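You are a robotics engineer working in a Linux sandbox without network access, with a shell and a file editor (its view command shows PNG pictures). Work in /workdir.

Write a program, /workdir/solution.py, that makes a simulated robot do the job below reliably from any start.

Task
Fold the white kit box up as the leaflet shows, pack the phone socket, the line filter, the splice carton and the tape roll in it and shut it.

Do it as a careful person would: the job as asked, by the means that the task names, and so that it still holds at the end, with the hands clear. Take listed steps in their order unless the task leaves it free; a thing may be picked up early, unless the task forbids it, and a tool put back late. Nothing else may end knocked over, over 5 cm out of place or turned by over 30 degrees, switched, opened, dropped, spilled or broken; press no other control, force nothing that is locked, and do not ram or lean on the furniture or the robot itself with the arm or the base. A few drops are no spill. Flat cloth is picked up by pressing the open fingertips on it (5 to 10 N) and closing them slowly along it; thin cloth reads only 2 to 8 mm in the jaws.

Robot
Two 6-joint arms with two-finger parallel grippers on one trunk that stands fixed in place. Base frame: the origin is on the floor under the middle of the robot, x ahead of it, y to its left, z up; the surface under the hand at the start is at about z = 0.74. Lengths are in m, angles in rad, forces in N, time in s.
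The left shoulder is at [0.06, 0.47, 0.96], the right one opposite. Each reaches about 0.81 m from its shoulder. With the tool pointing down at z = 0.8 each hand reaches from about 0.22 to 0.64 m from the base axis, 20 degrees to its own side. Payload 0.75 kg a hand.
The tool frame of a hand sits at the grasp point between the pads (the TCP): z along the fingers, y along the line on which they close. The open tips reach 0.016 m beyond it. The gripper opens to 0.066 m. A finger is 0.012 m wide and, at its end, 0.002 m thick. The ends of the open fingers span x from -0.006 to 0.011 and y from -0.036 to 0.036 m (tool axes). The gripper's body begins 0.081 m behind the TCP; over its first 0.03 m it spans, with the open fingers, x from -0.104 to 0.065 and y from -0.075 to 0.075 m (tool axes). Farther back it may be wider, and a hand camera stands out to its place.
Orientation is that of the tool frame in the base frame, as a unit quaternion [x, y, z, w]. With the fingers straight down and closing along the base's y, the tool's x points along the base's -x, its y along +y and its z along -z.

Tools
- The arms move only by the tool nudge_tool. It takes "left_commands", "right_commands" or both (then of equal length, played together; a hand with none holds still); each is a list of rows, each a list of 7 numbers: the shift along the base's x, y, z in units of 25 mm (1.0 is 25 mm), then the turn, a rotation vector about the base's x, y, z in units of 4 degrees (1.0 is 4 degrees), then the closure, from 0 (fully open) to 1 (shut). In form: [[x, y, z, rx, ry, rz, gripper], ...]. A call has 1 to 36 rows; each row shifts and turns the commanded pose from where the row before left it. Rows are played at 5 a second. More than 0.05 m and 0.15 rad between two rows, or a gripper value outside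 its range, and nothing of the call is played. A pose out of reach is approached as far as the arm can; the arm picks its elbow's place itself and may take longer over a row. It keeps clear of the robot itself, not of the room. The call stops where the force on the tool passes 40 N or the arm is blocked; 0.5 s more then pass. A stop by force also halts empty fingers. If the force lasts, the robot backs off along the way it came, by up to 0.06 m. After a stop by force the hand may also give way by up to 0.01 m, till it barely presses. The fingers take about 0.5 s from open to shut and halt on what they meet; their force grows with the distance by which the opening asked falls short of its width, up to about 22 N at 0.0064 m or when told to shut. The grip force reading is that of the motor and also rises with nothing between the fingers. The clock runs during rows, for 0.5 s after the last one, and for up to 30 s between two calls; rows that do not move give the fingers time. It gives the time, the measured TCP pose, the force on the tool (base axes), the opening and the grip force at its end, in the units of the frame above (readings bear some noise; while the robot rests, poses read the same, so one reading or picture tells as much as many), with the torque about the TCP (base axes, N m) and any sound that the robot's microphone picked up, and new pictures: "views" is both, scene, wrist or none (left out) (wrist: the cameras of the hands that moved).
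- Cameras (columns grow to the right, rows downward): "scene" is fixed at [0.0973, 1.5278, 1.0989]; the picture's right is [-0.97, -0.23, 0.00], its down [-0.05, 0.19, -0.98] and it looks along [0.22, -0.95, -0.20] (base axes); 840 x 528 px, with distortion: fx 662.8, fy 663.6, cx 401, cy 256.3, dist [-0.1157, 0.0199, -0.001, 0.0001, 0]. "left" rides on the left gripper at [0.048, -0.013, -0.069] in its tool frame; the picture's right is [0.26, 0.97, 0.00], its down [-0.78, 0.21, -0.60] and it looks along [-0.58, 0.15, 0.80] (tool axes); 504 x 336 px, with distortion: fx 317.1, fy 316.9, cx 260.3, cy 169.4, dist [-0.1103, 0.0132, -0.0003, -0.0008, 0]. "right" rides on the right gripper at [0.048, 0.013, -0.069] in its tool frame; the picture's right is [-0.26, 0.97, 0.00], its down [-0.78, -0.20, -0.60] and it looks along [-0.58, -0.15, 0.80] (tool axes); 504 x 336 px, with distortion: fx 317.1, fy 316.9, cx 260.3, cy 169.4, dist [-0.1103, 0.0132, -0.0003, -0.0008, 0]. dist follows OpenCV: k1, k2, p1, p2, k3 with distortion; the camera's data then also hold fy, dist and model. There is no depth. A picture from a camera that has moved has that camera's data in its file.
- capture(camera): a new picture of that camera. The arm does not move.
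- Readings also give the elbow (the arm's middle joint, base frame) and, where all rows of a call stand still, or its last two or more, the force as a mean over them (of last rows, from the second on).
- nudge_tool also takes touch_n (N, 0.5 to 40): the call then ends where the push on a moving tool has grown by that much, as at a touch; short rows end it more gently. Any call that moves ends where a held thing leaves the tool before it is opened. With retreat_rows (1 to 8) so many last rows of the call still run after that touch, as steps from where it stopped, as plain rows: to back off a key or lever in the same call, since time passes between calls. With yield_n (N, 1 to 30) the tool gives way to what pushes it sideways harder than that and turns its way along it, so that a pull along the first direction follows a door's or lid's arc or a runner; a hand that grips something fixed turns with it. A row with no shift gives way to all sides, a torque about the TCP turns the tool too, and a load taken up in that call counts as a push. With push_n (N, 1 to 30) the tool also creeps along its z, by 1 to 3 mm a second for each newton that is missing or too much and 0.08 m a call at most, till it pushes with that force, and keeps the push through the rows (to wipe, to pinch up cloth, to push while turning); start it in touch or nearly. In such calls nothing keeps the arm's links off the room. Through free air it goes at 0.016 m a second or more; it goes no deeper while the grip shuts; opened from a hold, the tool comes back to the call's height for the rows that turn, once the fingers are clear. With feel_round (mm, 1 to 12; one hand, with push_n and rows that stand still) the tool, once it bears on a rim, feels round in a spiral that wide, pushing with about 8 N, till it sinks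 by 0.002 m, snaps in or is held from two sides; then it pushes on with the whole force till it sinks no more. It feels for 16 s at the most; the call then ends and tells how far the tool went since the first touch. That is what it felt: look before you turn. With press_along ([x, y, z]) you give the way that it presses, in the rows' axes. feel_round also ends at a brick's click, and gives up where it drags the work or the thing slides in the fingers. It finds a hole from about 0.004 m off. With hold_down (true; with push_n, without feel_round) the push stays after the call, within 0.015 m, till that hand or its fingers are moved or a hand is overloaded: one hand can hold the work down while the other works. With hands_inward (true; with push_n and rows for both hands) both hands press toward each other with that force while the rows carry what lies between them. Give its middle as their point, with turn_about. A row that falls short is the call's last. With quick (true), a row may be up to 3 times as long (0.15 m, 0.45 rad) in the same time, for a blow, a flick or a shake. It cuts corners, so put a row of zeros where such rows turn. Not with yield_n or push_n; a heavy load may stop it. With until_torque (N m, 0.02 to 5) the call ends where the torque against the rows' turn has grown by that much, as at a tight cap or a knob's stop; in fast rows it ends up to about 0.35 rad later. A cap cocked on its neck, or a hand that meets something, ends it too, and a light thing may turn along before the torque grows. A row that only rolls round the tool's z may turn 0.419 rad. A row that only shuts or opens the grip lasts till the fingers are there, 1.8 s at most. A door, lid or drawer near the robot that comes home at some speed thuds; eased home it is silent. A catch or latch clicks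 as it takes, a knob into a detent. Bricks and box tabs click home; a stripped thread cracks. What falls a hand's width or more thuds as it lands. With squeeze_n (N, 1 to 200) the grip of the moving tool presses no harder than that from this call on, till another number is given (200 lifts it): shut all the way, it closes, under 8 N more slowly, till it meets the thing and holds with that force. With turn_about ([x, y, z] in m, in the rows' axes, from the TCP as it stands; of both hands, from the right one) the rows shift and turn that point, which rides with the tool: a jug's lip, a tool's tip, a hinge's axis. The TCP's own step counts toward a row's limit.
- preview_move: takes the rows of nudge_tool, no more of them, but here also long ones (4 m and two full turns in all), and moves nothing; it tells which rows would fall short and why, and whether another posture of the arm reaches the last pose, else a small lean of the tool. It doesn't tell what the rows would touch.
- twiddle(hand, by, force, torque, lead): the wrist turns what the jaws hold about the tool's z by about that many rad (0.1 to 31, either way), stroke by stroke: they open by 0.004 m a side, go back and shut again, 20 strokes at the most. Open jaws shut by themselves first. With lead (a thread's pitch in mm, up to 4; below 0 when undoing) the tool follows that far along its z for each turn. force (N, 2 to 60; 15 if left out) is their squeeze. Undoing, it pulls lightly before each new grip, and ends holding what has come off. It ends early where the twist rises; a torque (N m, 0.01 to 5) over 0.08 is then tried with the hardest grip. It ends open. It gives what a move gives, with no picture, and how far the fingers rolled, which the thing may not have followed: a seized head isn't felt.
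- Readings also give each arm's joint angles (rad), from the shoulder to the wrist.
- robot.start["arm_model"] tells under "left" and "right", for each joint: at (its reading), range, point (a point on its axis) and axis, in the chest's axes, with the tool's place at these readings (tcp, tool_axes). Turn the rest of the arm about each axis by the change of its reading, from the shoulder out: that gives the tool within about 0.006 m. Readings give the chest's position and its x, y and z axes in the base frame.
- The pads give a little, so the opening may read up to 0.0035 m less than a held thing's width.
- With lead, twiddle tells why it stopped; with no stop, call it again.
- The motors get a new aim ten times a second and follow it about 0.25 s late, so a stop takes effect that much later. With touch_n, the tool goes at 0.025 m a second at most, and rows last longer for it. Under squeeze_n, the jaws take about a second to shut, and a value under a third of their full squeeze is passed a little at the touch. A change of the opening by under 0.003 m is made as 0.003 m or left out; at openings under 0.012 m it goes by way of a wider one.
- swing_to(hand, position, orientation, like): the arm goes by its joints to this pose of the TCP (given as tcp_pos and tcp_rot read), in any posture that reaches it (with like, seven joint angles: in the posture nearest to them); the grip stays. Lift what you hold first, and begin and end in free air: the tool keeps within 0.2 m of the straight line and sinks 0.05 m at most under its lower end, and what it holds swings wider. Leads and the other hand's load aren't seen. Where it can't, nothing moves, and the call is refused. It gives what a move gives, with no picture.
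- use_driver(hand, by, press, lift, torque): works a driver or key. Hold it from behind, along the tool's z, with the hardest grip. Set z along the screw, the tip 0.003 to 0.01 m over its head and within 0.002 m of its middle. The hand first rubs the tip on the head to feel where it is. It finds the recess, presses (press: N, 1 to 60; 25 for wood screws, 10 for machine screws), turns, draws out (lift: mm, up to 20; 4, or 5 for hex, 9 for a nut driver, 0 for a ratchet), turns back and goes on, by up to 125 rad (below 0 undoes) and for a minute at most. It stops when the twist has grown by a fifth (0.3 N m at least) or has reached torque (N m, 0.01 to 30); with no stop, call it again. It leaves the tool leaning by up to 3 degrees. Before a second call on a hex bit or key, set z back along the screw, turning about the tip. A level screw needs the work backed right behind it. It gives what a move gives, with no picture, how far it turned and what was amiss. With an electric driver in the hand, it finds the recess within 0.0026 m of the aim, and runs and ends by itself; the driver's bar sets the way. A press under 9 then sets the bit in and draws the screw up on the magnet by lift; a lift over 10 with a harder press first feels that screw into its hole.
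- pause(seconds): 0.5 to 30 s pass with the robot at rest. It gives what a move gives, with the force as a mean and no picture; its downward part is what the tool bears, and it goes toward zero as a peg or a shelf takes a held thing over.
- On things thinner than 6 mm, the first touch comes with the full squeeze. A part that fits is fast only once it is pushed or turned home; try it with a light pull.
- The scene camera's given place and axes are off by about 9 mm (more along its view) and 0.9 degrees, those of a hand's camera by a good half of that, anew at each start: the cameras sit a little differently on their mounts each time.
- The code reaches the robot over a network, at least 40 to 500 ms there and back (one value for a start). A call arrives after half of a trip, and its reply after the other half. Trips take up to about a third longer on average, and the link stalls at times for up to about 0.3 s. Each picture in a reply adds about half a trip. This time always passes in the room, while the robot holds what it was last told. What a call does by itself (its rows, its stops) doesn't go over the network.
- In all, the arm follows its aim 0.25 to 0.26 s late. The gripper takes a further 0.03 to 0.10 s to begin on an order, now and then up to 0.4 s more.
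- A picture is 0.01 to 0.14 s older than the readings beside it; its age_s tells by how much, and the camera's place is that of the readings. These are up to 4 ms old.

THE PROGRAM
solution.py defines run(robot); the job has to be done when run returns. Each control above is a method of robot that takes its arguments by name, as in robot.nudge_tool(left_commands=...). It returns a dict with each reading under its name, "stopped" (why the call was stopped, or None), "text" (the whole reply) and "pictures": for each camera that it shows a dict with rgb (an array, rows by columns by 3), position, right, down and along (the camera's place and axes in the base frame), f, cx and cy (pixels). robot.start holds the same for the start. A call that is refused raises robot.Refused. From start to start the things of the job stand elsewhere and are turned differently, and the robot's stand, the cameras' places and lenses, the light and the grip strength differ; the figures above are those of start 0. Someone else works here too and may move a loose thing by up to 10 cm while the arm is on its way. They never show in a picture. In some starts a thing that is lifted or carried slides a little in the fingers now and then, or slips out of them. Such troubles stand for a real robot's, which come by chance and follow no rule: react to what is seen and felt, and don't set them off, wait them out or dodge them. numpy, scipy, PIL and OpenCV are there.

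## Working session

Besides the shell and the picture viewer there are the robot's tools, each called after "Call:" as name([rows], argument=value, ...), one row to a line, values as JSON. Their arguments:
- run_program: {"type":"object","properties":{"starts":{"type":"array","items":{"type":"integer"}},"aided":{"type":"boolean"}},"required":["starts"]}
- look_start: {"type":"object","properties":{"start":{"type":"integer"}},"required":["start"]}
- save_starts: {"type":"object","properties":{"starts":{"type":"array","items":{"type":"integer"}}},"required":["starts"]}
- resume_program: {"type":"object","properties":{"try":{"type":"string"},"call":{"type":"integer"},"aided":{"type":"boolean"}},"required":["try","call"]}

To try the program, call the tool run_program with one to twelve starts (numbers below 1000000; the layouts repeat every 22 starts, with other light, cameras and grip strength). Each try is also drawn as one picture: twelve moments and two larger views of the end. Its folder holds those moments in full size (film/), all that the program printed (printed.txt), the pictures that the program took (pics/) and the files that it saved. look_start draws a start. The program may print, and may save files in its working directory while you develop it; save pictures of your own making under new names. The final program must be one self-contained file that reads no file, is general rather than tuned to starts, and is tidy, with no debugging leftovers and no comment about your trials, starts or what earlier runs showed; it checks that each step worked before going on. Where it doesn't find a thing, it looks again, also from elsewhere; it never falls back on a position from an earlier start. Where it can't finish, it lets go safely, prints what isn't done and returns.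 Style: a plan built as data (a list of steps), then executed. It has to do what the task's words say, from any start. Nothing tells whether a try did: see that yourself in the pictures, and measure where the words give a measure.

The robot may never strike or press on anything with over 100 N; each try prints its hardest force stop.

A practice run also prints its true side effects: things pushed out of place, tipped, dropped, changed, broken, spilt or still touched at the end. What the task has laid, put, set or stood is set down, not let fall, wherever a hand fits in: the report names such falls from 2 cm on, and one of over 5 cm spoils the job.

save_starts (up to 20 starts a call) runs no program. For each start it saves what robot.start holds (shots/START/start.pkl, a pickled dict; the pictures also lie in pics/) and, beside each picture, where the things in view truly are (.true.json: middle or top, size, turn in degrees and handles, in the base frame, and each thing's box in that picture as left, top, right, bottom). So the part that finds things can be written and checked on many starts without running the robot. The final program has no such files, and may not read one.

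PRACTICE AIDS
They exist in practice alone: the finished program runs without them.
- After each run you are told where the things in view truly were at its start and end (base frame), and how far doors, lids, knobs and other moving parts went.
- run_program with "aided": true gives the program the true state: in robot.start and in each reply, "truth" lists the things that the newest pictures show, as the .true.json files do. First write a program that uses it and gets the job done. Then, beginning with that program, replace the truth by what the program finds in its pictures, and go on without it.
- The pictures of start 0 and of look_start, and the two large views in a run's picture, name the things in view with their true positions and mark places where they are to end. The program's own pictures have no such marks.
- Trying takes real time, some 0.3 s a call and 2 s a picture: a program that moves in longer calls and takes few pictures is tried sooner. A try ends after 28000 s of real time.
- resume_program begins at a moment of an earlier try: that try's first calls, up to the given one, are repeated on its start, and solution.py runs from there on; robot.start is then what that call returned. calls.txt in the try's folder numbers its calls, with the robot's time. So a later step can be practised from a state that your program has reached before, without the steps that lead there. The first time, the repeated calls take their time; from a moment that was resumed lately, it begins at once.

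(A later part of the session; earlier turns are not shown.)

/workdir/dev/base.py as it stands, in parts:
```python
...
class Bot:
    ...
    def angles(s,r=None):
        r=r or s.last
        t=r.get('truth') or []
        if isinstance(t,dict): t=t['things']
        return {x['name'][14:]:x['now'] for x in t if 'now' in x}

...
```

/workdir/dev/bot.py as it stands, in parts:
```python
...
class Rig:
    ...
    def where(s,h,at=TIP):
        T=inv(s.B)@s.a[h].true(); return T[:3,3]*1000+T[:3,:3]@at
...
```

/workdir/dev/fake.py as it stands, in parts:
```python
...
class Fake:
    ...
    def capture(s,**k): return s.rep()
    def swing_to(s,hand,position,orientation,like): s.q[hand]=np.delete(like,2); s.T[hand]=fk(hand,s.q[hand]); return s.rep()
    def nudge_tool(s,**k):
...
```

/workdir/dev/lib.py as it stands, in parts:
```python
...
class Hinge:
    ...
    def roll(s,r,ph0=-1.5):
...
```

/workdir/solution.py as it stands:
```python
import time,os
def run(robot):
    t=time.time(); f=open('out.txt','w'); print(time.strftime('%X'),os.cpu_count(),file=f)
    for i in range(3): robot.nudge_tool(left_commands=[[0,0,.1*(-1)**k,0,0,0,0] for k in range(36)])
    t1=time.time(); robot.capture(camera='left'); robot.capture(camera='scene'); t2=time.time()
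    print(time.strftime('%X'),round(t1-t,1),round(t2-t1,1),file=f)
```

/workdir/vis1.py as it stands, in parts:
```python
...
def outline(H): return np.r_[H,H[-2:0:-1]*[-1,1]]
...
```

View /workdir/v/a.png

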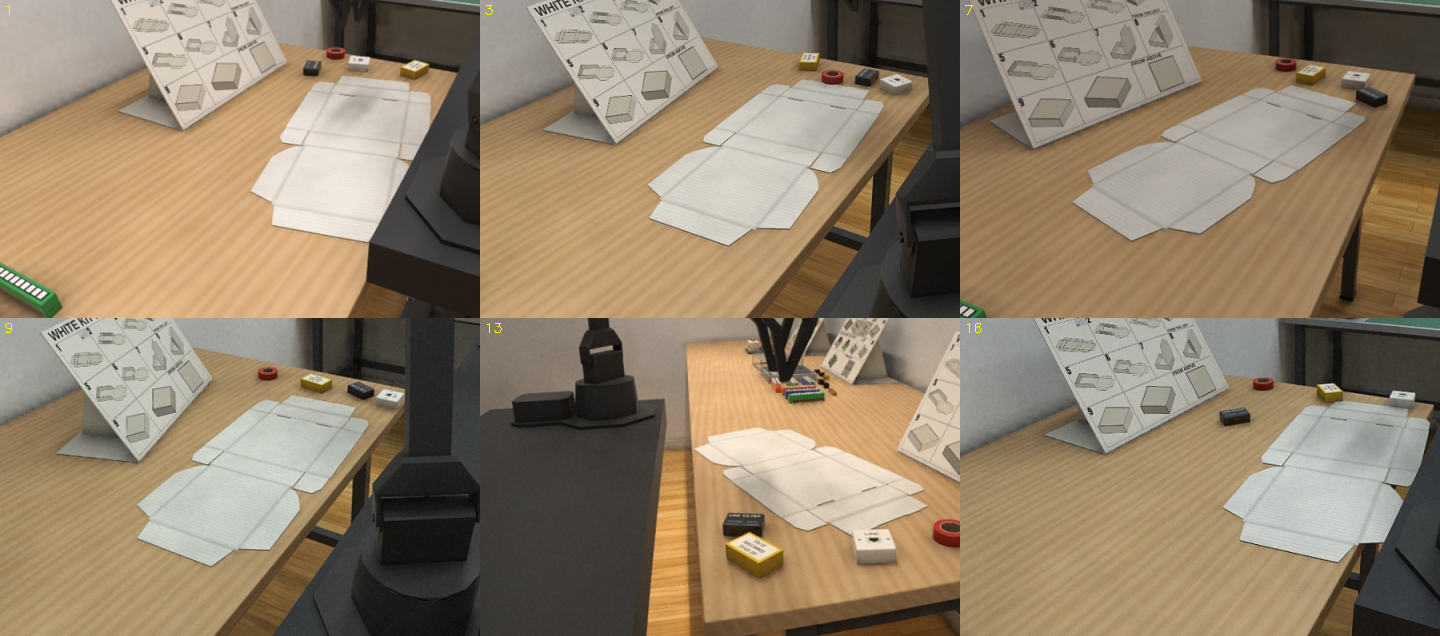

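```bash
mkdir -p /workdir/src && cd /workdir/src && cat > a_motion.py <<'E'
"""Fold the white kit box, pack the four things in it and shut it.

Lengths are in mm and forces in N. Fold angles are in degrees, joint angles in rad.
"""
import re
from collections import namedtuple

import cv2
import numpy as np
from scipy.optimize import least_squares
from scipy.spatial.transform import Rotation


class Trouble(Exception):
    """A step cannot go on as planned."""


# ---------------------------------------------------------------- geometry

EX, EY, EZ = np.eye(3)
inv, norm = np.linalg.inv, np.linalg.norm


def sind(a):
    return np.sin(np.radians(a))


def cosd(a):
    return np.cos(np.radians(a))


def unit(v):
    return np.asarray(v, float) / norm(v)


def expr(v):
    return cv2.Rodrigues(np.array(v, float))[0]


def logr(R):
    return Rotation.from_matrix(R).as_rotvec()


def turn(axis, degrees):
    return expr(np.asarray(axis) * np.radians(degrees))


def pose(p=(0, 0, 0), R=np.eye(3)):
    T = np.eye(4)
    T[:3, :3], T[:3, 3] = R, p
    return T


def twist(x):
    """The pose given by a shift and a rotation vector."""
    return pose(x[:3], expr(x[3:]))


def carry(T, points):
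    return np.asarray(points, float) @ T[:3, :3].T + T[:3, 3]


def heading(T):
    return np.degrees(np.arctan2(T[1, 0], T[0, 0]))


def tool_axes(fingers, closing):
    z = unit(fingers)
    y = unit(closing - z * (closing @ z))
    return np.array([np.cross(y, z), y, z]).T


# ---------------------------------------------------------------- the arms

SIDE = {"left": 1, "right": -1}
UPPER_ARM, FOREARM, HAND = np.array([59.55, 0, 300]), 300, 200
SHOULDER = np.array([60, 470, 960])
LIMITS = np.array([[-3.05, 3.05], [-1.815, 1.22], [.3, 3.1], [-3.05, 3.05], [-1.83, 2.19], [-3.05, 3.05]])
SAG = np.array([0, 2.45, 3.9, 8, 8, 0]) * 1e-6        # rad per N mm of the links' weight
FRICTION = np.array([3.5, 13, 9.5, 2.5, 2.5, 4.5]) * 1e-3    # rad by which a moving joint trails
COMPLIANCE = np.array([3, 3.8, 4.4, 13, 27, 50]) * 1e-6      # rad per N mm of load
TIP = np.array([3.2, 0, 15.3])                        # between the fingertips, tool axes
TIP_THICKNESS, TIP_WIDTH, OPEN = 2.16, 9.7, 66
FULL_SQUEEZE = 200

# A waypoint: tool pose, opening, force on the work, number of rows. None keeps what was.
Via = namedtuple("Via", "pose width force rows", defaults=(None,) * 4)


def about_y(a):
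    c, s = np.cos(a), np.sin(a)
    return np.array([[c, 0, s], [0, 1, 0], [-s, 0, c]])


def about_z(a):
    c, s = np.cos(a), np.sin(a)
    return np.array([[c, -s, 0], [s, c, 0], [0, 0, 1]])


class Arm:
    """One arm's kinematics, their calibration, and the offsets that make the soft joints track."""

    def __init__(self, name, reading):
        self.name, self.side = name, SIDE[name]
        self.shoulder = SHOULDER * [1, self.side, 1]
        self.offsets, self.base, self.tool = np.zeros(6), np.eye(4), np.eye(4)
        self.read(reading)
        self.resync()
        self.width = self.opening
        self.command = self.forward(self.q - self.sag(self.q))

    def links(self, q):
        s = self.side
        R0 = about_z(-s * q[0])
        R1 = R0 @ about_y(q[1])
        R2 = R1 @ about_y(q[2])
        R3 = R2 @ about_z(-s * q[3])
        R4 = R3 @ about_y(q[4])
        R5 = R4 @ about_z(-s * q[5])
        elbow = self.shoulder + R1 @ UPPER_ARM
        wrist = elbow + R2[:, 2] * FOREARM
        points = np.array([self.shoulder, self.shoulder, elbow, wrist, wrist, wrist])
        axes = np.array([-s * EZ, R0[:, 1], R1[:, 1], -s * R2[:, 2], R3[:, 1], -s * R4[:, 2]])
        return pose(wrist + R5[:, 2] * HAND, R5), points, axes

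    def forward(self, q):
        return self.links(q)[0]

    def inverse(self, T, near=None):
        s, upper = self.side, norm(UPPER_ARM)
        w = T[:3, 3] - T[:3, 2] * HAND - self.shoulder
        c = (w @ w - upper ** 2 - FOREARM ** 2) / (2 * upper * FOREARM)
        if abs(c) > 1:
            return None
        bend, crank = np.arccos(c), np.arctan2(UPPER_ARM[0], UPPER_ARM[2])
        q0 = -s * np.arctan2(w[1], w[0])
        q1 = np.arctan2(norm(w[:2]), w[2]) - np.arctan2(FOREARM * np.sin(bend), upper + FOREARM * c) - crank
        q2 = bend + crank
        M = (about_z(-s * q0) @ about_y(q1 + q2)).T @ T[:3, :3]
        a, b, g = np.arctan2(M[1, 2], M[0, 2]), np.arccos(np.clip(M[2, 2], -1, 1)), np.arctan2(M[2, 1], -M[2, 0])
        plain = np.array([q0, q1, q2, -s * a, b, -s * g])
        if near is None:
            return plain
        both = [plain, np.array([q0, q1, q2, -s * (a + np.pi), -b, -s * (g + np.pi)])]
        for q in both:
            q[[3, 5]] += 2 * np.pi * np.round((near - q)[[3, 5]] / (2 * np.pi))
        return min(both, key=lambda q: np.abs(q - near).sum())

    def sag(self, q):
        T, points, axes = self.links(q)
        masses = [(.9, points[1:3].mean(0), 2), (.7, points[2:4].mean(0), 3), (.9, points[3] + T[:3, :3] @ [10, 0, 90], 6)]
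        torque = np.zeros(6)
        for kg, at, joints in masses:
            torque[:joints] += (np.cross(axes, at - points) @ (-9.81 * kg * EZ))[:joints]
        return SAG * torque

    def read(self, reading):
        value = lambda key: np.array(reading[f"{self.name}_{key}"], float)
        self.reported = pose(value("tcp_pos") * 1000, Rotation.from_quat(value("tcp_rot")).as_matrix())
        coarse = np.delete(value("joint angles"), 2)
        fine = self.inverse(self.reported, coarse)
        self.q = fine if fine is not None and np.abs(fine - coarse).max() < .01 else coarse
        self.opening, self.squeeze, self.felt = float(value("opening")) * 1000, float(value("gripper_force")), value("force")

    def resync(self):
        self.command, self.aim = self.forward(self.q), self.q.copy()
        self.drift, self.bias, self.force = np.zeros(6), np.zeros(6), np.zeros(3)

    def true_pose(self, q=None):
        return self.base @ self.forward((self.q if q is None else q) + self.offsets) @ self.tool

    def joints_for(self, T, near=None):
        q = self.inverse(inv(self.base) @ T @ inv(self.tool), None if near is None else near + self.offsets)
        return None if q is None else q - self.offsets

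    def solve(self, T, near=None):
        q = self.joints_for(T, near)
        if q is None or (q < LIMITS[:, 0] + .03).any() or (q > LIMITS[:, 1] - .03).any():
            raise Trouble(f"the {self.name} hand does not reach {np.round(T[:3, 3])}")
        return q

    def room(self, poses):
        """The smallest margin to a joint's limit or a straight wrist along these poses."""
        q, margin = None, 9
        for T in poses:
            q = self.joints_for(T, q)
            if q is None:
                return -9
            margin = min(margin, (q - LIMITS[:, 0]).min(), (LIMITS[:, 1] - q).min(), abs(q[4]) - .1)
        return margin

    def row(self, q, width, force, next_q):
        """One row of nudge_tool, led by the sag, the friction and the wanted force."""
        T, points, axes = self.links(q)
        torque = np.cross(axes, carry(T, TIP) - points) @ force
        step, pressing = q - self.aim, np.sign(torque) * (np.abs(torque) > 1000)
        self.drift = np.clip(self.drift + step / np.where(pressing, .003, .001), -1, 1)
        yielding = np.maximum(step * pressing, (next_q - q) * pressing * (np.abs(next_q - q) > 1e-4) - 1) < -1e-4
        turning = (next_q - q) * pressing > 1e-4
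        self.drift = np.where((pressing != 0) & (turning | ~yielding), pressing, self.drift)
        before = self.command
        self.command = self.forward(q - self.sag(q) + FRICTION * self.drift + self.bias + COMPLIANCE * torque)
        self.aim, self.width, self.force = q, width, force
        shift = (self.command - before)[:3, 3] / 25
        spin = np.degrees(logr(self.command[:3, :3] @ before[:3, :3].T)) / 4
        return [*map(float, shift), *map(float, spin), float(np.clip(1 - width / OPEN, 0, 1))]

    def path(self, vias, step=20, spin=.1):
        """Rows (joints, opening, force) that take the fingertips along straight lines."""
        q, width, force, rows = self.aim, self.width, self.force, []
        for via in vias:
            via = via if isinstance(via, Via) else Via(via)
            A = self.true_pose(q)
            B = A if via.pose is None else via.pose
            width1 = width if via.width is None else via.width
            force1 = force if via.force is None else np.asarray(via.force, float)
            a, b, v = carry(A, TIP), carry(B, TIP), logr(B[:3, :3] @ A[:3, :3].T)
            n = via.rows or int(max(1, np.ceil(norm(b - a) / step), np.ceil(norm(v) / spin)))
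            t = 0
            while t < 1 - 1e-6:
                dt = min(1 / n, 1 - t)
                while True:
                    R = expr(v * (t + dt)) @ A[:3, :3]
                    q1 = self.solve(pose(a + (b - a) * (t + dt) - R @ TIP, R), q)
                    if np.abs(q1 - q).max() < .18 or dt < .02 / n:
                        break
                    dt *= .7
                t, q = t + dt, q1
                rows.append((q, width + (width1 - width) * t, force + (force1 - force) * t))
            width, force = width1, force1
        return rows

    def joint_path(self, q, width=None, floor=None):
        """Rows that go to these joint angles through free air, the fingertips no lower than floor."""
        width = self.width if width is None else width
        start = self.aim
        n = int(np.abs((q - start) * [1, 1, 1, .7, .7, .6]).max() / .07) + 1
        while True:
            qs = [start + (q - start) * k / n for k in range(n + 1)]
            if floor is not None:
                qs[1:-1] = [self.lifted(u, floor) for u in qs[1:-1]]
            Ts = [self.forward(u) for u in qs]
            if all(norm(logr(A[:3, :3] @ B[:3, :3].T)) < .115 and norm((A - B)[:3, 3]) < 32 for A, B in zip(Ts, Ts[1:])):
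                return [(u, self.width + (width - self.width) * k / n, np.zeros(3)) for k, u in enumerate(qs) if k]
            n += 1

    def lifted(self, q, floor):
        T = self.true_pose(q)
        short = floor - carry(T, TIP)[2]
        up = self.joints_for(pose(EZ * short) @ T, q) if short > 0 else None
        return q if up is None or np.abs(up - q).max() > .5 else up


class Rig:
    """Plays paths on the robot and keeps the arms' readings."""

    def __init__(self, robot):
        self.robot, self.reply = robot, robot.start
        self.arms = {name: Arm(name, robot.start) for name in SIDE}
        self.left, self.right = self.arms["left"], self.arms["right"]

    def note(self, reply):
        self.reply = reply
        for arm in self.arms.values():
            arm.read(reply)

    def play(self, paths, may_stop=False, **options):
        """Play rows for one arm or both. Returns whether they ran to their end."""
        n = max(map(len, paths.values()))
        paths = {arm: rows + rows[-1:] * (n + 1 - len(rows)) for arm, rows in paths.items()}
        i = 0
        while i < n:
            chunk = range(i, min(i + 36, n))
            rows = {f"{arm.name}_commands": [arm.row(*p[k], p[k + 1][0]) for k in chunk] for arm, p in paths.items()}
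            extra = {key: value for key, value in options.items() if key != "views" or chunk.stop == n}
            if any(norm(r[:3]) > 1.95 or norm(r[3:6]) > 2.1 for hand in rows.values() for r in hand):
                extra["quick"] = True
            self.note(self.robot.nudge_tool(**rows, **extra))
            i, text = chunk.stop, self.reply["text"]
            if self.reply["stopped"] or "out of reach" in text:
                for arm in paths:
                    arm.resync()
                slipped = re.search(r"stopped in row (\d+).*held thing left", text)
                if slipped:
                    i = chunk.start + int(slipped[1])
                elif may_stop:
                    return False
                else:
                    raise Trouble(f"a move was stopped: {self.reply['stopped'] or 'out of reach'}")
        return True

    def move(self, arm, *vias, step=20, spin=.1, **options):
        return self.play({arm: arm.path(vias, step, spin)}, **options)

    def travel(self, arm, T, width=None, **options):
        """Go to a pose by the joints, no lower than its two ends."""
        floor = min(carry(T, TIP)[2], carry(arm.true_pose(arm.aim), TIP)[2])
        return self.play({arm: arm.joint_path(arm.solve(T), width, floor)}, **options)

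    def swing(self, arm, T):
        """Go to a pose in the robot's own way; afterwards the commanded pose is known exactly."""
        q = arm.solve(T)
        C = arm.forward(q)
        self.note(self.robot.swing_to(hand=arm.name, position=list(C[:3, 3] / 1000), like=list(np.insert(q, 2, 0)),
                                      orientation=list(Rotation.from_matrix(C[:3, :3]).as_quat())))
        arm.resync()
        arm.command = C

    def settle(self, arm, within=1.0, tries=2):
        """Take out what is left of the fingertips' error at the end of a move."""
        for _ in range(tries):
            if norm(carry(arm.true_pose(), TIP) - carry(arm.true_pose(arm.aim), TIP)) < within:
                return
            error = arm.aim - arm.q
            large = np.abs(error) > .0012
            arm.bias += np.where(large & (np.sign(error) * arm.drift > .9), .9 * error, 0)
            arm.drift = np.where(large, np.sign(error), arm.drift)
            self.play({arm: [(arm.aim, arm.width, arm.force)] * 2})
E
python3 - <<'E'
s=open('/workdir/src/a_motion.py').read()
s=s.replace("""        yielding = np.maximum(step * pressing, (next_q - q) * pressing * (np.abs(next_q - q) > 1e-4) - 1) < -1e-4
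        turning = (next_q - q) * pressing > 1e-4
        self.drift = np.where((pressing != 0) & (turning | ~yielding), pressing, self.drift)
""","""        yielding = (step * pressing < -1e-4) & ((next_q - q) * pressing < 1e-4)
        self.drift = np.where((pressing != 0) & ~yielding, pressing, self.drift)
""")
open('/workdir/src/a_motion.py','w').write(s)
E
cat > b_vision.py <<'E'


# ---------------------------------------------------------------- the box

# Box axes: origin in the middle of the floor's inner face, x to the right side, y to the lid.
CARD, CARD_TOP = 1.6, 741.6
Panel = namedtuple("Panel", "parent hinge outward outline")


def both_halves(half):
    half = np.array(half, float)
    return np.r_[half, half[::-1] * [-1, 1]]


def box_panels():
    panels = {
        "floor": Panel(None, None, None, both_halves([(91, -94.5), (91, 94.6)])),
        "front wall": Panel("floor", -94.5, -EY, both_halves([(91, -146.6), (91, -94.5)])),
        "wall top": Panel("front wall", -146.6, -EY, both_halves([(88.5, -151.4), (91, -146.6)])),
        "inner wall": Panel("wall top", -151.4, -EY, both_halves(
            [(32.7, -202.1), (35, -204.1), (66.5, -204.1), (68.2, -202.1), (85.5, -202.1), (88.5, -151.4)])),
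        "back wall": Panel("floor", 94.6, EY, both_halves([(91, 94.6), (91, 146.7)])),
        "lid": Panel("back wall", 146.7, EY, both_halves([(87.5, 146.7), (87.5, 328.7)])),
        "lid flap": Panel("lid", 328.7, EY, both_halves([(83.5, 328.7), (71.7, 373.4)])),
    }
    for side, s in (("right", 1), ("left", -1)):
        mirrored = lambda points: (np.array(points, float) * [s, 1])[::s]
        panels[f"{side} side"] = Panel("floor", 91 * s, EX * s, mirrored([(91, -92.1), (142.9, -92.1), (142.9, 92.1), (91, 92.1)]))
        panels[f"{side} front ear"] = Panel(f"{side} side", -92.1, -EY, mirrored(
            [(92.8, -92.1), (92.8, -152.5), (131.2, -152.5), (141.4, -132.6), (141.4, -92.1)]))
        panels[f"{side} back ear"] = Panel(f"{side} side", 92.1, EY, mirrored(
            [(92.8, 92.1), (141.5, 92.1), (141.5, 128.4), (131.5, 148.4), (92.8, 148.4)]))
        panels[f"{side} lid wing"] = Panel("lid", 87.5 * s, EX * s, mirrored(
            [(87.5, 150.6), (100.3, 154.4), (113.2, 166.8), (123.2, 182.2), (132.6, 200.5), (132.6, 306.2), (87.5, 324.2)]))
    return panels


PANELS = box_panels()


def rim_samples(outline, spacing=4):
    """Points along a panel's edges, with the direction that leads off the panel."""
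    points, outward = [], []
    for a, b in zip(outline, np.roll(outline, -1, 0)):
        length = norm(b - a)
        if length > 7:
            along, n = (b - a) / length, max(1, int((length - 4) / spacing))
            points += [[*(a + along * (2 + (k + .5) * (length - 4) / n)), 0] for k in range(n)]
            outward += [[along[1], -along[0], 0]] * n
    return np.reshape(points, (-1, 3)), np.reshape(outward, (-1, 3))


RIMS = {name: rim_samples(panel.outline) for name, panel in PANELS.items()}


class Box:
    """Where the box lies and how far each panel is folded."""

    def __init__(self, x, y, yaw, angles=None):
        self.x, self.y, self.yaw = x, y, yaw
        self.angles = dict(angles or dict.fromkeys(PANELS, 0.))

    def but(self, dx=0, dy=0, dyaw=0, angles=()):
        return Box(self.x + dx, self.y + dy, self.yaw + dyaw, {**self.angles, **dict(angles)})

    @property
    def frame(self):
        return pose([self.x, self.y, CARD_TOP], about_z(np.radians(self.yaw)))

    def placements(self):
        """For each panel, the pose that takes points of the flat blank to the base frame."""
        placed = {"floor": self.frame}
        for name, panel in list(PANELS.items())[1:]:
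            placed[name] = placed[panel.parent]
            if self.angles[name]:
                pivot = np.abs(panel.outward) * panel.hinge - EZ * CARD / 2
                R = turn(np.cross(panel.outward, EZ), self.angles[name])
                placed[name] = placed[name] @ pose(pivot - R @ pivot, R)
        return placed

    def rim(self, eye):
        """The edges of the faces that are turned to the eye: points, outward directions, panel names."""
        points, outward, names = [], [], []
        for name, T in self.placements().items():
            p, d = RIMS[name]
            from_behind = carry(inv(T), eye)[2] < 0
            points.append(carry(T, p - EZ * CARD * from_behind))
            outward.append(d @ T[:3, :3].T)
            names += [name] * len(p)
        return np.concatenate(points), np.concatenate(outward), np.array(names)

    def covers(self, eye, points, margin=1.2):
        """Whether card lies on the lines of sight through these points."""
        covered = np.zeros(len(points), bool)
        for name, T in self.placements().items():
            e, p = carry(inv(T), eye), carry(inv(T), points)
            reach = e[2] / np.where(np.abs(e[2] - p[:, 2]) < 1e-6, 1e-6, e[2] - p[:, 2])
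            hit = e[:2] + (p[:, :2] - e[:2]) * reach[:, None]
            hull = cv2.convexHull(PANELS[name].outline.astype(np.float32))[:, 0]
            inside = reach > 0
            for a, b in zip(hull, np.roll(hull, -1, 0)):
                inside &= (hit - a) @ unit([b[1] - a[1], a[0] - b[0]]) < margin
            covered |= inside
        return covered


# ---------------------------------------------------------------- pictures

class Picture:
    """A hand camera's picture, the pose from which it was taken, and how card-like each pixel is."""

    def __init__(self, shot, arm):
        self.rgb, self.q = np.asarray(shot["rgb"]), arm.q.copy()
        self.focal, self.centre = np.array([shot["f"], shot.get("fy", shot["f"])]), np.array([shot["cx"], shot["cy"]])
        self.dist = np.array(shot.get("dist", np.zeros(5)), float)
        axes = Rotation.from_matrix(np.array([shot["right"], shot["down"], shot["along"]]).T).as_matrix()
        self.pose = pose(np.array(shot["position"]) * 1000, axes)
        self.mount = inv(arm.reported) @ self.pose
        self.smooth = cv2.GaussianBlur(self.rgb.astype(np.float32), (0, 0), .7)
        red, _, blue = cv2.split(cv2.GaussianBlur(self.smooth, (0, 0), .8) + 1)
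        self.dark = cv2.dilate((np.maximum(red, blue) < 70).astype(np.uint8), np.ones((7, 7), np.uint8))
        self.tint, self.blue = blue / red, np.ascontiguousarray(self.smooth[..., 2])

    def judge(self, card_tint, bench_tint):
        self.card = np.clip((self.tint - bench_tint) / (card_tint - bench_tint) * 2 - .5, 0, 1).astype(np.float32)
        self.card[self.smooth.max(2) < 60] = 0
        self.paleness = (self.blue - bench_tint * self.smooth[..., 0]).astype(np.float32)

    def project(self, points, T=None):
        T = self.pose if T is None else T
        c = (points - T[:3, 3]) @ T[:3, :3]
        xy = c[..., :2] / np.maximum(c[..., 2:], 1)
        x, y, k = xy[..., 0], xy[..., 1], self.dist
        r2 = np.minimum(x * x + y * y, 2.5)
        radial = 1 + k[0] * r2 + k[1] * r2 * r2
        bent = np.stack([x * radial + 2 * k[2] * x * y + k[3] * (r2 + 2 * x * x),
                         y * radial + k[2] * (r2 + 2 * y * y) + 2 * k[3] * x * y], -1)
        return bent * self.focal + self.centre

    def shows(self, pixels, border=4):
        size = np.array(self.rgb.shape[1::-1])
        return ((pixels > border) & (pixels < size - 1 - border)).all(-1)


def sample(image, pixels, outside=None):
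    flat = np.float32(np.clip(pixels, -1e4, 1e4)).reshape(len(pixels), -1, 2)
    border = dict(borderMode=cv2.BORDER_REPLICATE) if outside is None else dict(borderValue=outside)
    return cv2.remap(image, flat, None, cv2.INTER_LINEAR, **border).reshape(pixels.shape[:-1])


def find_edges(image, pixels, normals, reach, contrast):
    """The strongest fall in brightness along each normal: where it is, and whether there is one."""
    steps = np.arange(-reach - 1.5, reach + 1.6, .5)
    values = sample(image, pixels[:, None] + normals[:, None] * steps[:, None])
    fall = values[:, :-4] - values[:, 4:]
    i, each = np.clip(fall.argmax(1), 1, fall.shape[1] - 2), np.arange(len(fall))
    a, b, c = fall[each, i - 1], fall[each, i], fall[each, i + 1]
    offset = steps[i + 2] + .5 * np.clip(.5 * (a - c) / (a - 2 * b + c - 1e-6), -1, 1)
    return pixels + normals * offset[:, None], (b > contrast) & (b >= a) & (b >= c)


def image_normals(picture, points, along, outward, T=None):
    pixels = picture.project(points, T)
    d = picture.project(points + along, T) - pixels
    normals = d[:, ::-1] * [1, -1] / (norm(d, axis=1, keepdims=True) + 1e-9)
    return pixels, normals * np.sign(((picture.project(points + outward, T) - pixels) * normals).sum(1))[:, None]


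def silhouette(picture, box, T=None):
    """The rim points that stand against the background: indices, points, pixels, normals, panel names."""
    eye = (picture.pose if T is None else T)[:3, 3]
    points, outward, names = box.rim(eye)
    placed = box.placements()
    along = np.cross([placed[name][:3, 2] for name in names], outward)
    pixels, normals = image_normals(picture, points, along, outward, T)
    aside = np.cross(along, points - eye)
    aside *= (np.sign((aside * outward).sum(1)) / (norm(aside, axis=1) + 1e-9))[:, None]
    keep = np.flatnonzero(~box.covers(eye, points + 3 * aside))
    return keep, points[keep], pixels[keep], normals[keep], names[keep]


def search_box(picture, box, shift, spin, stride, leave_out=()):
    """Slide and turn the box's outline over the picture; the best place and its score."""
    _, points, _, normals, names = silhouette(picture, box)
    chosen = np.flatnonzero(~np.isin(names, leave_out))[::3]
    points, normals = points[chosen], normals[chosen]
    pixel_stride = stride * picture.focal[0] / (picture.pose[2, 3] - CARD_TOP) * .8
    blurred = cv2.GaussianBlur(picture.card, (0, 0), pixel_stride / 2)
    grid = np.arange(-shift, shift + 1e-6, stride)
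    shifts = np.array([(x, y, 0) for x in grid for y in grid])
    middle = box.frame[:3, 3] + box.frame[:3, 1] * 80
    best = (-np.inf, box)
    for angle in np.linspace(-spin, spin, 2 * int(spin * 2.2 / stride) + 1):
        R = turn(EZ, angle)
        turned = (points - middle) @ R.T + middle
        tilt = -angle if picture.pose[2, 2] < 0 else angle
        across = normals @ turn(EZ, tilt)[:2, :2].T * pixel_stride
        pixels = picture.project(turned + shifts[:, None])
        score = ((sample(blurred, pixels - across) - sample(blurred, pixels + across)) * picture.shows(pixels)).sum(1)
        k = score.argmax()
        if score[k] > best[0]:
            origin = R @ (box.frame[:3, 3] - middle) + middle + shifts[k]
            best = (score[k], Box(*origin[:2], box.yaw + angle, box.angles))
    return best[1], best[0]


def match_edges(picture, image, pixels, normals, reach, contrast):
    seen = picture.shows(pixels)
    found, good = find_edges(image, pixels, normals, reach, contrast)
    return found, seen & good & picture.shows(found) & (sample(picture.hidden, found) == 0)


# ---------------------------------------------------------------- calibration

# Three edges of a finger (tool axes, y from its inner face), each with a point beside it on the finger.
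FINGER_EDGES = np.array([[(8.11, 2.16, 15.26), (16.07, 19.76, -25)], [(8.11, 0, 15.26), (-1.64, 0, 15.26)],
                         [(-1.64, 0, 15.26), (-16.43, 4.04, -25)]])
# Spreads of the joint offsets and of the errors of the camera's mount, the arm's base and the tool.
SPREADS = np.r_[.015, .015, .015, .06, .04, .05, [5] * 3, [.007] * 3, [8] * 3, [.012] * 3, .4, .4, .8, [.001] * 3]


def finger_samples():
    points, along, outward = [], [], []
    for s in (1, -1):
        for (a, b), ts in zip(FINGER_EDGES, (np.linspace(.08, 1, 10), np.linspace(.15, .85, 6), np.linspace(.08, 1, 10))):
            for t in ts:
                p = a + (b - a) * t
                points.append((p + EY * OPEN / 2) * [1, s, 1])
                along.append(unit(b - a) * [1, s, 1])
                outward.append(unit(p - [0, 3, -5]) * [1, s, 1])
    return np.array(points), np.array(along), np.array(outward)


class Camera:
    """A hand's camera. Its pictures of the flat blank and of the fingers calibrate it and its arm."""

    def __init__(self, rig, arm):
        self.rig, self.arm = rig, arm
        self.values, self.views, self.fingers = np.zeros(24), [], None
        self.mount = Picture(rig.robot.start["pictures"][arm.name], arm).mount
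        self.tints, self.hidden = None, None

    def pose_at(self, q, values=None):
        offsets, mount, base, tool = (self.values if values is None else values).reshape(4, 6)
        return twist(base) @ self.arm.forward(q + offsets) @ twist(tool) @ twist(mount) @ self.mount

    def take(self):
        """The picture of the last move, or a new one."""
        name = self.arm.name
        shot = self.rig.reply.get("pictures", {}).pop(name, None) or self.rig.robot.capture(camera=name)["pictures"][name]
        picture = Picture(shot, self.arm)
        picture.pose = self.pose_at(picture.q)
        picture.hidden = picture.dark if self.hidden is None else self.hidden
        picture.judge(*(self.tints or self.guess_tints(picture)))
        return picture

    @staticmethod
    def guess_tints(picture):
        tints = picture.tint[picture.smooth[..., 0] > np.percentile(picture.smooth[..., 0], 40)]
        card, bench = np.percentile(tints, [97, 25])
        return (card, bench) if card > 1.25 * bench else (1.6 * bench, bench)

    def aim(self, target, distance, R):
        """The tool pose with these axes from which the camera sees the target in its middle."""
        T = pose(R=R) @ self.mount
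        return pose(np.asarray(target) - T[:3, 2] * distance - T[:3, 3], R)

    def add_view(self, picture, box, slack):
        """Fit the camera's pose to the flat blank's outline. Returns whether it fits."""
        T = box.frame @ inv(search_box(picture, box, slack, slack / 6, max(3, slack / 10))[0].frame) @ picture.pose
        for reach in (16, 12, 8, 5, 3, 2):
            _, points, pixels, normals, _ = silhouette(picture, box, T)
            found, good = match_edges(picture, picture.blue if reach < 8 else picture.paleness, pixels, normals, reach, 14)
            if good.sum() < 60:
                return False
            errors = lambda x: ((picture.project(points[good], T @ twist(x)) - found[good]) * normals[good]).sum(1)
            fit = least_squares(lambda x: np.r_[errors(x), x[:3] / 50, x[3:] * 5], np.zeros(6),
                                loss="cauchy", f_scale=reach / 4, x_scale=[1] * 3 + [.003] * 3)
            T = T @ twist(fit.x)
        expected = (picture.shows(pixels) & (sample(picture.hidden, pixels) == 0)).sum()
        if (np.abs(fit.fun[:-6]) < .7).sum() < max(50, .65 * expected):
            return False
        weight = np.linalg.cholesky(fit.jac.T @ fit.jac).T
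        self.views.append((picture, inv(box.frame) @ T, weight))
        inner, outer = (np.median(sample(picture.tint, pixels[good] + s * normals[good])) for s in (-6, 6))
        self.tints = (inner, outer) if self.tints is None else tuple(.7 * np.array(self.tints) + .3 * np.array([inner, outer]))
        return True

    def find_fingers(self):
        """Against the brightest background of all views, find the fingers' edges and mask them."""
        picture = self.views[0][0]
        red = np.sort([view[0].smooth[..., 0] for view in self.views], 0)[-2]
        self.hidden = cv2.dilate((red < .55 * np.median(red)).astype(np.uint8), np.ones((9, 9), np.uint8))
        points, along, outward = finger_samples()
        x = np.zeros(6)
        for reach in (30, 15, 6, 3, 2):
            pixels, normals = image_normals(picture, points, along, outward, twist(x) @ self.mount)
            found, good = find_edges(-red, pixels, normals, reach, 25)
            good &= picture.shows(found)

            def errors(x, p=points[good], f=found[good], n=normals[good]):
                return ((picture.project(p, twist(x) @ self.mount) - f) * n).sum(1)
            x = least_squares(lambda x: np.r_[errors(x), x / SPREADS[6:12] / 4], x, loss="soft_l1",
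                              f_scale=reach / 4, x_scale=SPREADS[6:12]).x
        self.fingers = errors

    def adjust(self, box, free_box):
        """Find the errors that explain all views, and with free_box the blank's place too."""
        def errors(x):
            frame = box.but(*x[24:] * free_box).frame
            parts = [x[:24] / SPREADS, x[24:] / 200]
            for picture, seen, weight in self.views:
                D = inv(frame @ seen) @ self.pose_at(picture.q, x[:24])
                parts.append(weight @ np.r_[D[:3, 3], cv2.Rodrigues(D[:3, :3])[0].ravel()] * 1.2)
            if self.fingers:
                parts.append(self.fingers(x[6:12]) * 3)
            return np.concatenate(parts)
        fit = least_squares(errors, np.r_[self.values, 0, 0, 0], x_scale=np.r_[SPREADS, 10, 10, 1], loss="soft_l1", f_scale=3)
        self.adopt(fit.x[:24])
        self.misfit = np.sqrt(np.mean(fit.fun[27:] ** 2))
        return box.but(*fit.x[24:] * free_box)

    def adopt(self, values):
        self.values = np.array(values)
        offsets, _, base, tool = self.values.reshape(4, 6)
        self.arm.offsets, self.arm.base, self.arm.tool = offsets, twist(base), twist(tool)

    def plan_views(self, box, count):
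        """Poses over the blank that tell most about the errors, in a short order."""
        rng, arm, options = np.random.default_rng(1), self.arm, []
        for _ in range(6000):
            R = turn(EX, rng.uniform(-40, 40)) @ turn(EY, rng.uniform(-35, 35)) @ turn(EZ, rng.uniform(-140, 140)) @ DOWN
            target = carry(box.frame, [rng.uniform(-50, 50), rng.uniform(-150, 270), 0])
            T = self.aim(target, rng.uniform(230, 400), R)
            x, _, z = T[:3, 3]
            body = T[:3, 3] - 130 * R[:, 2]
            if (R @ self.mount[:3, 2])[2] < -.72 and 270 < x < 490 and 270 < body[0] < 490 and z > 840 and arm.room([T]) > .25:
                q = arm.joints_for(T)
                if abs(q[3]) < 1.3 and abs(q[5]) < 2.6 and len(options) < 120:
                    options.append(q)
        gains = []
        for q in options:
            C = inv(self.pose_at(q))
            moved = [C @ self.pose_at(q, self.values + d) for d in np.diag(SPREADS) * .01]
            J = np.array([np.r_[D[:3, 3] / .5, logr(D[:3, :3]) / .0015] for D in moved]).T * 100
            gains.append(J.T @ J)
        known, chosen = np.eye(24), []
        while len(chosen) < min(count, len(options)):
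            k = max(set(range(len(options))) - set(chosen), key=lambda k: np.linalg.slogdet(known + gains[k])[1])
            known = known + gains[k]
            chosen.append(k)
        return sorted((options[k] for k in chosen), key=lambda q: q[5] * np.sign(-arm.q[5] + 1e-9))


DOWN = np.diag([-1., 1, -1])
E
cat > c_setup.py <<'E'


# ---------------------------------------------------------------- getting ready

def placed(tips, R):
    return pose(np.asarray(tips, float) - R @ TIP, R)


class Job:
    """The robot, its cameras and what is known of the box."""

    def __init__(self, robot):
        self.rig = Rig(robot)
        self.left, self.right = self.rig.left, self.rig.right
        self.cameras = {arm: Camera(self.rig, arm) for arm in (self.left, self.right)}
        self.box = None

    def parking(self, arm):
        return placed([300, 400 * arm.side, 1000], DOWN)

    def find_blank(self):
        """Look down from high up, and from other places if need be, till the blank's outline fits."""
        camera = self.cameras[self.left]
        self.rig.swing(self.right, self.parking(self.right))
        for k, (x, y, distance) in enumerate([(410, 230, 500), (410, 110, 450), (410, 350, 450), (450, 230, 420)]):
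            T = camera.aim([x, y, CARD_TOP], distance, turn(EY, 25) @ turn(EZ, -15) @ DOWN)
            if k:
                self.rig.travel(self.left, T)
            else:
                self.rig.swing(self.left, T)
            picture = camera.take()
            guesses = [search_box(picture, Box(x, y - 60, yaw), 204, 20, 12) for yaw in (-40, 0, 40, 80)]
            box = max(guesses, key=lambda guess: guess[1])[0]
            if camera.add_view(picture, box, 24):
                self.box = camera.adjust(box, True)
                return
        raise Trouble("the blank is not to be seen")

    def calibrate(self, hand, views):
        arm = self.rig.arms[hand]
        camera, sets_frame = self.cameras[arm], arm is self.left
        for q in camera.plan_views(self.box, views):
            self.rig.play({arm: arm.joint_path(q, OPEN, 840)}, views="wrist")
            if camera.add_view(camera.take(), self.box, 60 if len(camera.views) < 4 else 18):
                self.box = camera.adjust(self.box, sets_frame)
        if len(camera.views) < views / 2:
            raise Trouble(f"the {hand} camera saw the blank too seldom")
        camera.find_fingers()
        self.box = camera.adjust(self.box, sets_frame)
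        self.rig.travel(arm, self.parking(arm))
E
cat > z_dev.py <<'E'


import os, pickle, time, traceback
OUT = open('out.txt', 'w')
_m = re.search(r'(\d+)_start(\d+)', os.getcwd())
RUN, START = (int(_m[1]), int(_m[2])) if _m else (0, int(os.environ.get('START', 14)))
def say(*a): print(*a, file=OUT, flush=True)
def r1(v, n=1): return np.round(np.asarray(v, float), n).tolist()
AB = {'left side':'LS','right side':'RS','left front ear':'LFE','right front ear':'RFE','left back ear':'LBE','right back ear':'RBE','front wall':'FW','wall top':'WT','inner wall':'IW','back wall':'BW','lid':'LID','left lid wing':'LW','right lid wing':'RW','lid flap':'FL'}
class Log:
    def __init__(s, robot):
        s.r = robot; s.start = robot.start; s.Refused = robot.Refused; s.log = [('start', {}, dict(robot.start, pictures=dict(robot.start.get('pictures', {}))))]; s.truth = {}; s.take(robot.start)
    def take(s, r):
        if 'truth' in r: s.truth = {t['name'].replace('white kit box ', '').replace('white kit box', 'box'): t for t in r['truth']}
    def __getattr__(s, n):
        f = getattr(s.r, n)
        def g(**k):
            r = f(**k); s.log.append((n, k, dict(r, pictures=dict(r.get('pictures') or {})))); s.take(r)
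            if n == 'nudge_tool':
                x = [l for l in r['text'].split('\n') if l and not l.startswith(('left_', 'right_', 'time', 'chest', 'left joints', 'right joints', 'stops so', 'picture')) and '.png' not in l]
                if x: say('   !', len(s.log) - 1, ' '.join(x)[:150])
            return r
        return g
def true_box(job):
    th = job.rig.robot.truth
    if 'box' not in th: return None
    b = th['box']; flat = lambda *n: all(k in th and abs(th[k]['now']) < 2 for k in n)
    ref = {'left side': (-91, 0), 'right side': (91, 0), 'front wall': (0, -94.5), 'back wall': (0, 94.6)}
    if flat('front wall'): ref['wall top'] = (0, -146.6)
    if flat('back wall'): ref['lid'] = (0, 146.7)
    a = np.array([(0, 0)] + [v for k, v in ref.items() if k in th]); c = np.array([b['centre'][:2]] + [th[k]['pivot'][:2] for k in ref if k in th]) * 1000
    yaw = np.degrees(np.angle((((c - c.mean(0)) @ [1, 1j]) * ((a - a.mean(0)) @ [1, -1j])).sum())) if len(a) > 2 else b['yaw']
    return Box(*(c.mean(0) - turn(EZ, yaw)[:2, :2] @ a.mean(0)), yaw, {k: th[k]['now'] if k in th and k != 'floor' else job.box.angles[k] for k in PANELS})
def show(job, tag, *arms):
    th = job.rig.robot.truth; t = f"{tag} c{len(job.rig.robot.log)-1} t{job.rig.reply['time_s']:.0f}"; B = inv(job.box.frame)
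    for a in arms: t += f" {a.name[0]}{r1(carry(B @ a.true_pose(), TIP), 0)} w{a.opening:.1f} g{a.squeeze:.0f} F{norm(a.felt):.0f}"
    b = true_box(job)
    if b and hasattr(job, 'D'):
        E = B @ job.D @ b.frame; t += f" | {E[0,3]:.1f},{E[1,3]:.1f},{heading(E):.1f}" + (f" z{th['box']['centre'][2]*1000-741:.0f} tilt{th['box']['tilt']}" if th['box']['tilt'] > 1 else '')
    say(t, ' '.join(f"{v}{th[k]['now']:.0f}" for k, v in AB.items() if k in th and abs(th[k]['now']) > 1.5))
def keep(job, name):
    pickle.dump(dict(box=vars(job.box), D=getattr(job, 'D', None), cams={a.name: (c.values, c.mount, c.tints, c.hidden) for a, c in job.cameras.items()}), open(name, 'wb'))
def restore(job, name):
    d = pickle.load(open(name, 'rb')); job.box = Box(**d['box'])
    if d['D'] is not None: job.D = d['D']
    for a, c in job.cameras.items():
        v, c.mount, c.tints, c.hidden = d['cams'][a.name]; c.adopt(v)
def run(robot):
    L = Log(robot); t = time.time()
    try: main(L)
    except Exception: say(traceback.format_exc()[-900:])
    finally: pickle.dump(L.log, open('log.pkl', 'wb')); say('real', round(time.time() - t), 'sim', L.log[-1][2].get('time_s'))
E
cat > x1.py <<'E'
def main(robot):
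    job = Job(robot); job.find_blank(); say('found', r1([job.box.x, job.box.y, job.box.yaw]))
    for h, n in (('left', 13), ('right', 8)):
        job.calibrate(h, n); c = job.cameras[job.rig.arms[h]]
        say(h, len(c.views), 'misfit', round(c.misfit, 2), r1(c.tints, 2), r1([job.box.x, job.box.y, job.box.yaw]), 't', job.rig.reply['time_s'], '\n ', r1((c.values.reshape(4, 6) * [[1000] * 6, *[[1] * 3 + [1000] * 3] * 3])))
    b = true_box(job); job.D = job.box.frame @ inv(b.frame); say('true', r1([b.x, b.y, b.yaw])); keep(job, 'cal.pkl')
E
cd /workdir && cat > m.sh <<'E'
cd /workdir; cat src/[a-m]_*.py src/z_dev.py "$@" > solution.py; python3 -m py_compile solution.py
E
sh m.sh src/x1.py
cat > t1.py <<'E'
# offline: replay calibration on the pictures of run 005
import os,sys; os.chdir('/tmp'); exec(open('/workdir/solution.py').read())
st=int(sys.argv[1]); log=pickle.load(open(f'/workdir/runs/005_start{st}/log.pkl','rb'))
class R: start=log[0][2]
job=Job(R); tb=[t for t in R.start['truth'] if t['name']=='white kit box'][0]; box=Box(tb['centre'][0]*1000,tb['centre'][1]*1000,tb['yaw'])
for h in SIDE:
    arm=job.rig.arms[h]; cam=job.cameras[arm]; t=time.time(); res=''
    for n,k,r in log[1:]:
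        if h in r.get('pictures',{}) and r[h+'_opening']>.065 and len(res)<13:
            job.rig.note(r); p=cam.take()
            if not res: print('global',[(r1([b.x,b.y,b.yaw]),round(s)) for b,s in [search_box(p,Box(410,170,yaw),204,20,12) for yaw in (-40,0,40,80)]],time.time()-t,cam.guess_tints(p))
            ok=cam.add_view(p,box,60 if len(cam.views)<4 else 18); res+='+' if ok else '-'
            if ok: box=cam.adjust(box,h=='left')
    cam.find_fingers(); box=cam.adjust(box,h=='left'); print(h,res,cam.misfit,cam.tints,r1([box.x,box.y,box.yaw]),time.time()-t); print(np.round(cam.values.reshape(4,6)*[[1000]*6,*[[1]*3+[1000]*3]*3],1))
    t=time.time(); print(len(cam.plan_views(box,13)),time.time()-t)
print(tb['centre'],tb['yaw'])
E
python3 t1.py 14
```

```text
global [([441.5, 140.4, -33.3], 31), ([407.3, 146.5, 6.7], 46), ([397.9, 144.1, 20.0], 34), ([351.1, 92.5, 93.3], 31)] 0.48277878761291504 (np.float64(1.0652678251266479), np.float64(0.6839493811130524))
left +++-+++-+++++ 0.9818599171111243 (np.float32(1.0337284), np.float32(0.64862657)) [419.4, 89.1, 5.1] 3.5308303833007812
[[  0.1   8.8  -1.7  47.  -35.5 -60.4]
 [ -4.3   2.8   2.8  -5.1  -0.3   0.9]
 [  0.    0.    4.2  -5.2  -1.9  -0.1]
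 [ -0.2   0.1   1.1   0.5  -0.8   0. ]]
13 0.7972664833068848
global [([386.1, 24.1, -20.0], 22), ([395.3, 86.5, 6.7], 38), ([385.9, 108.1, 20.0], 25), ([339.1, 20.5, 93.3], 26)] 0.4075653553009033 (np.float64(0.9730328291654586), np.float64(0.6535119861364365))Traceback (most recent call last):
  File "/workdir/t1.py", line 9, in <module>
    if h in r.get('pictures',{}) and r[h+'_opening']>.065 and len(res)<13:
                                     ~^^^^^^^^^^^^^^
KeyError: 'right_opening'
```

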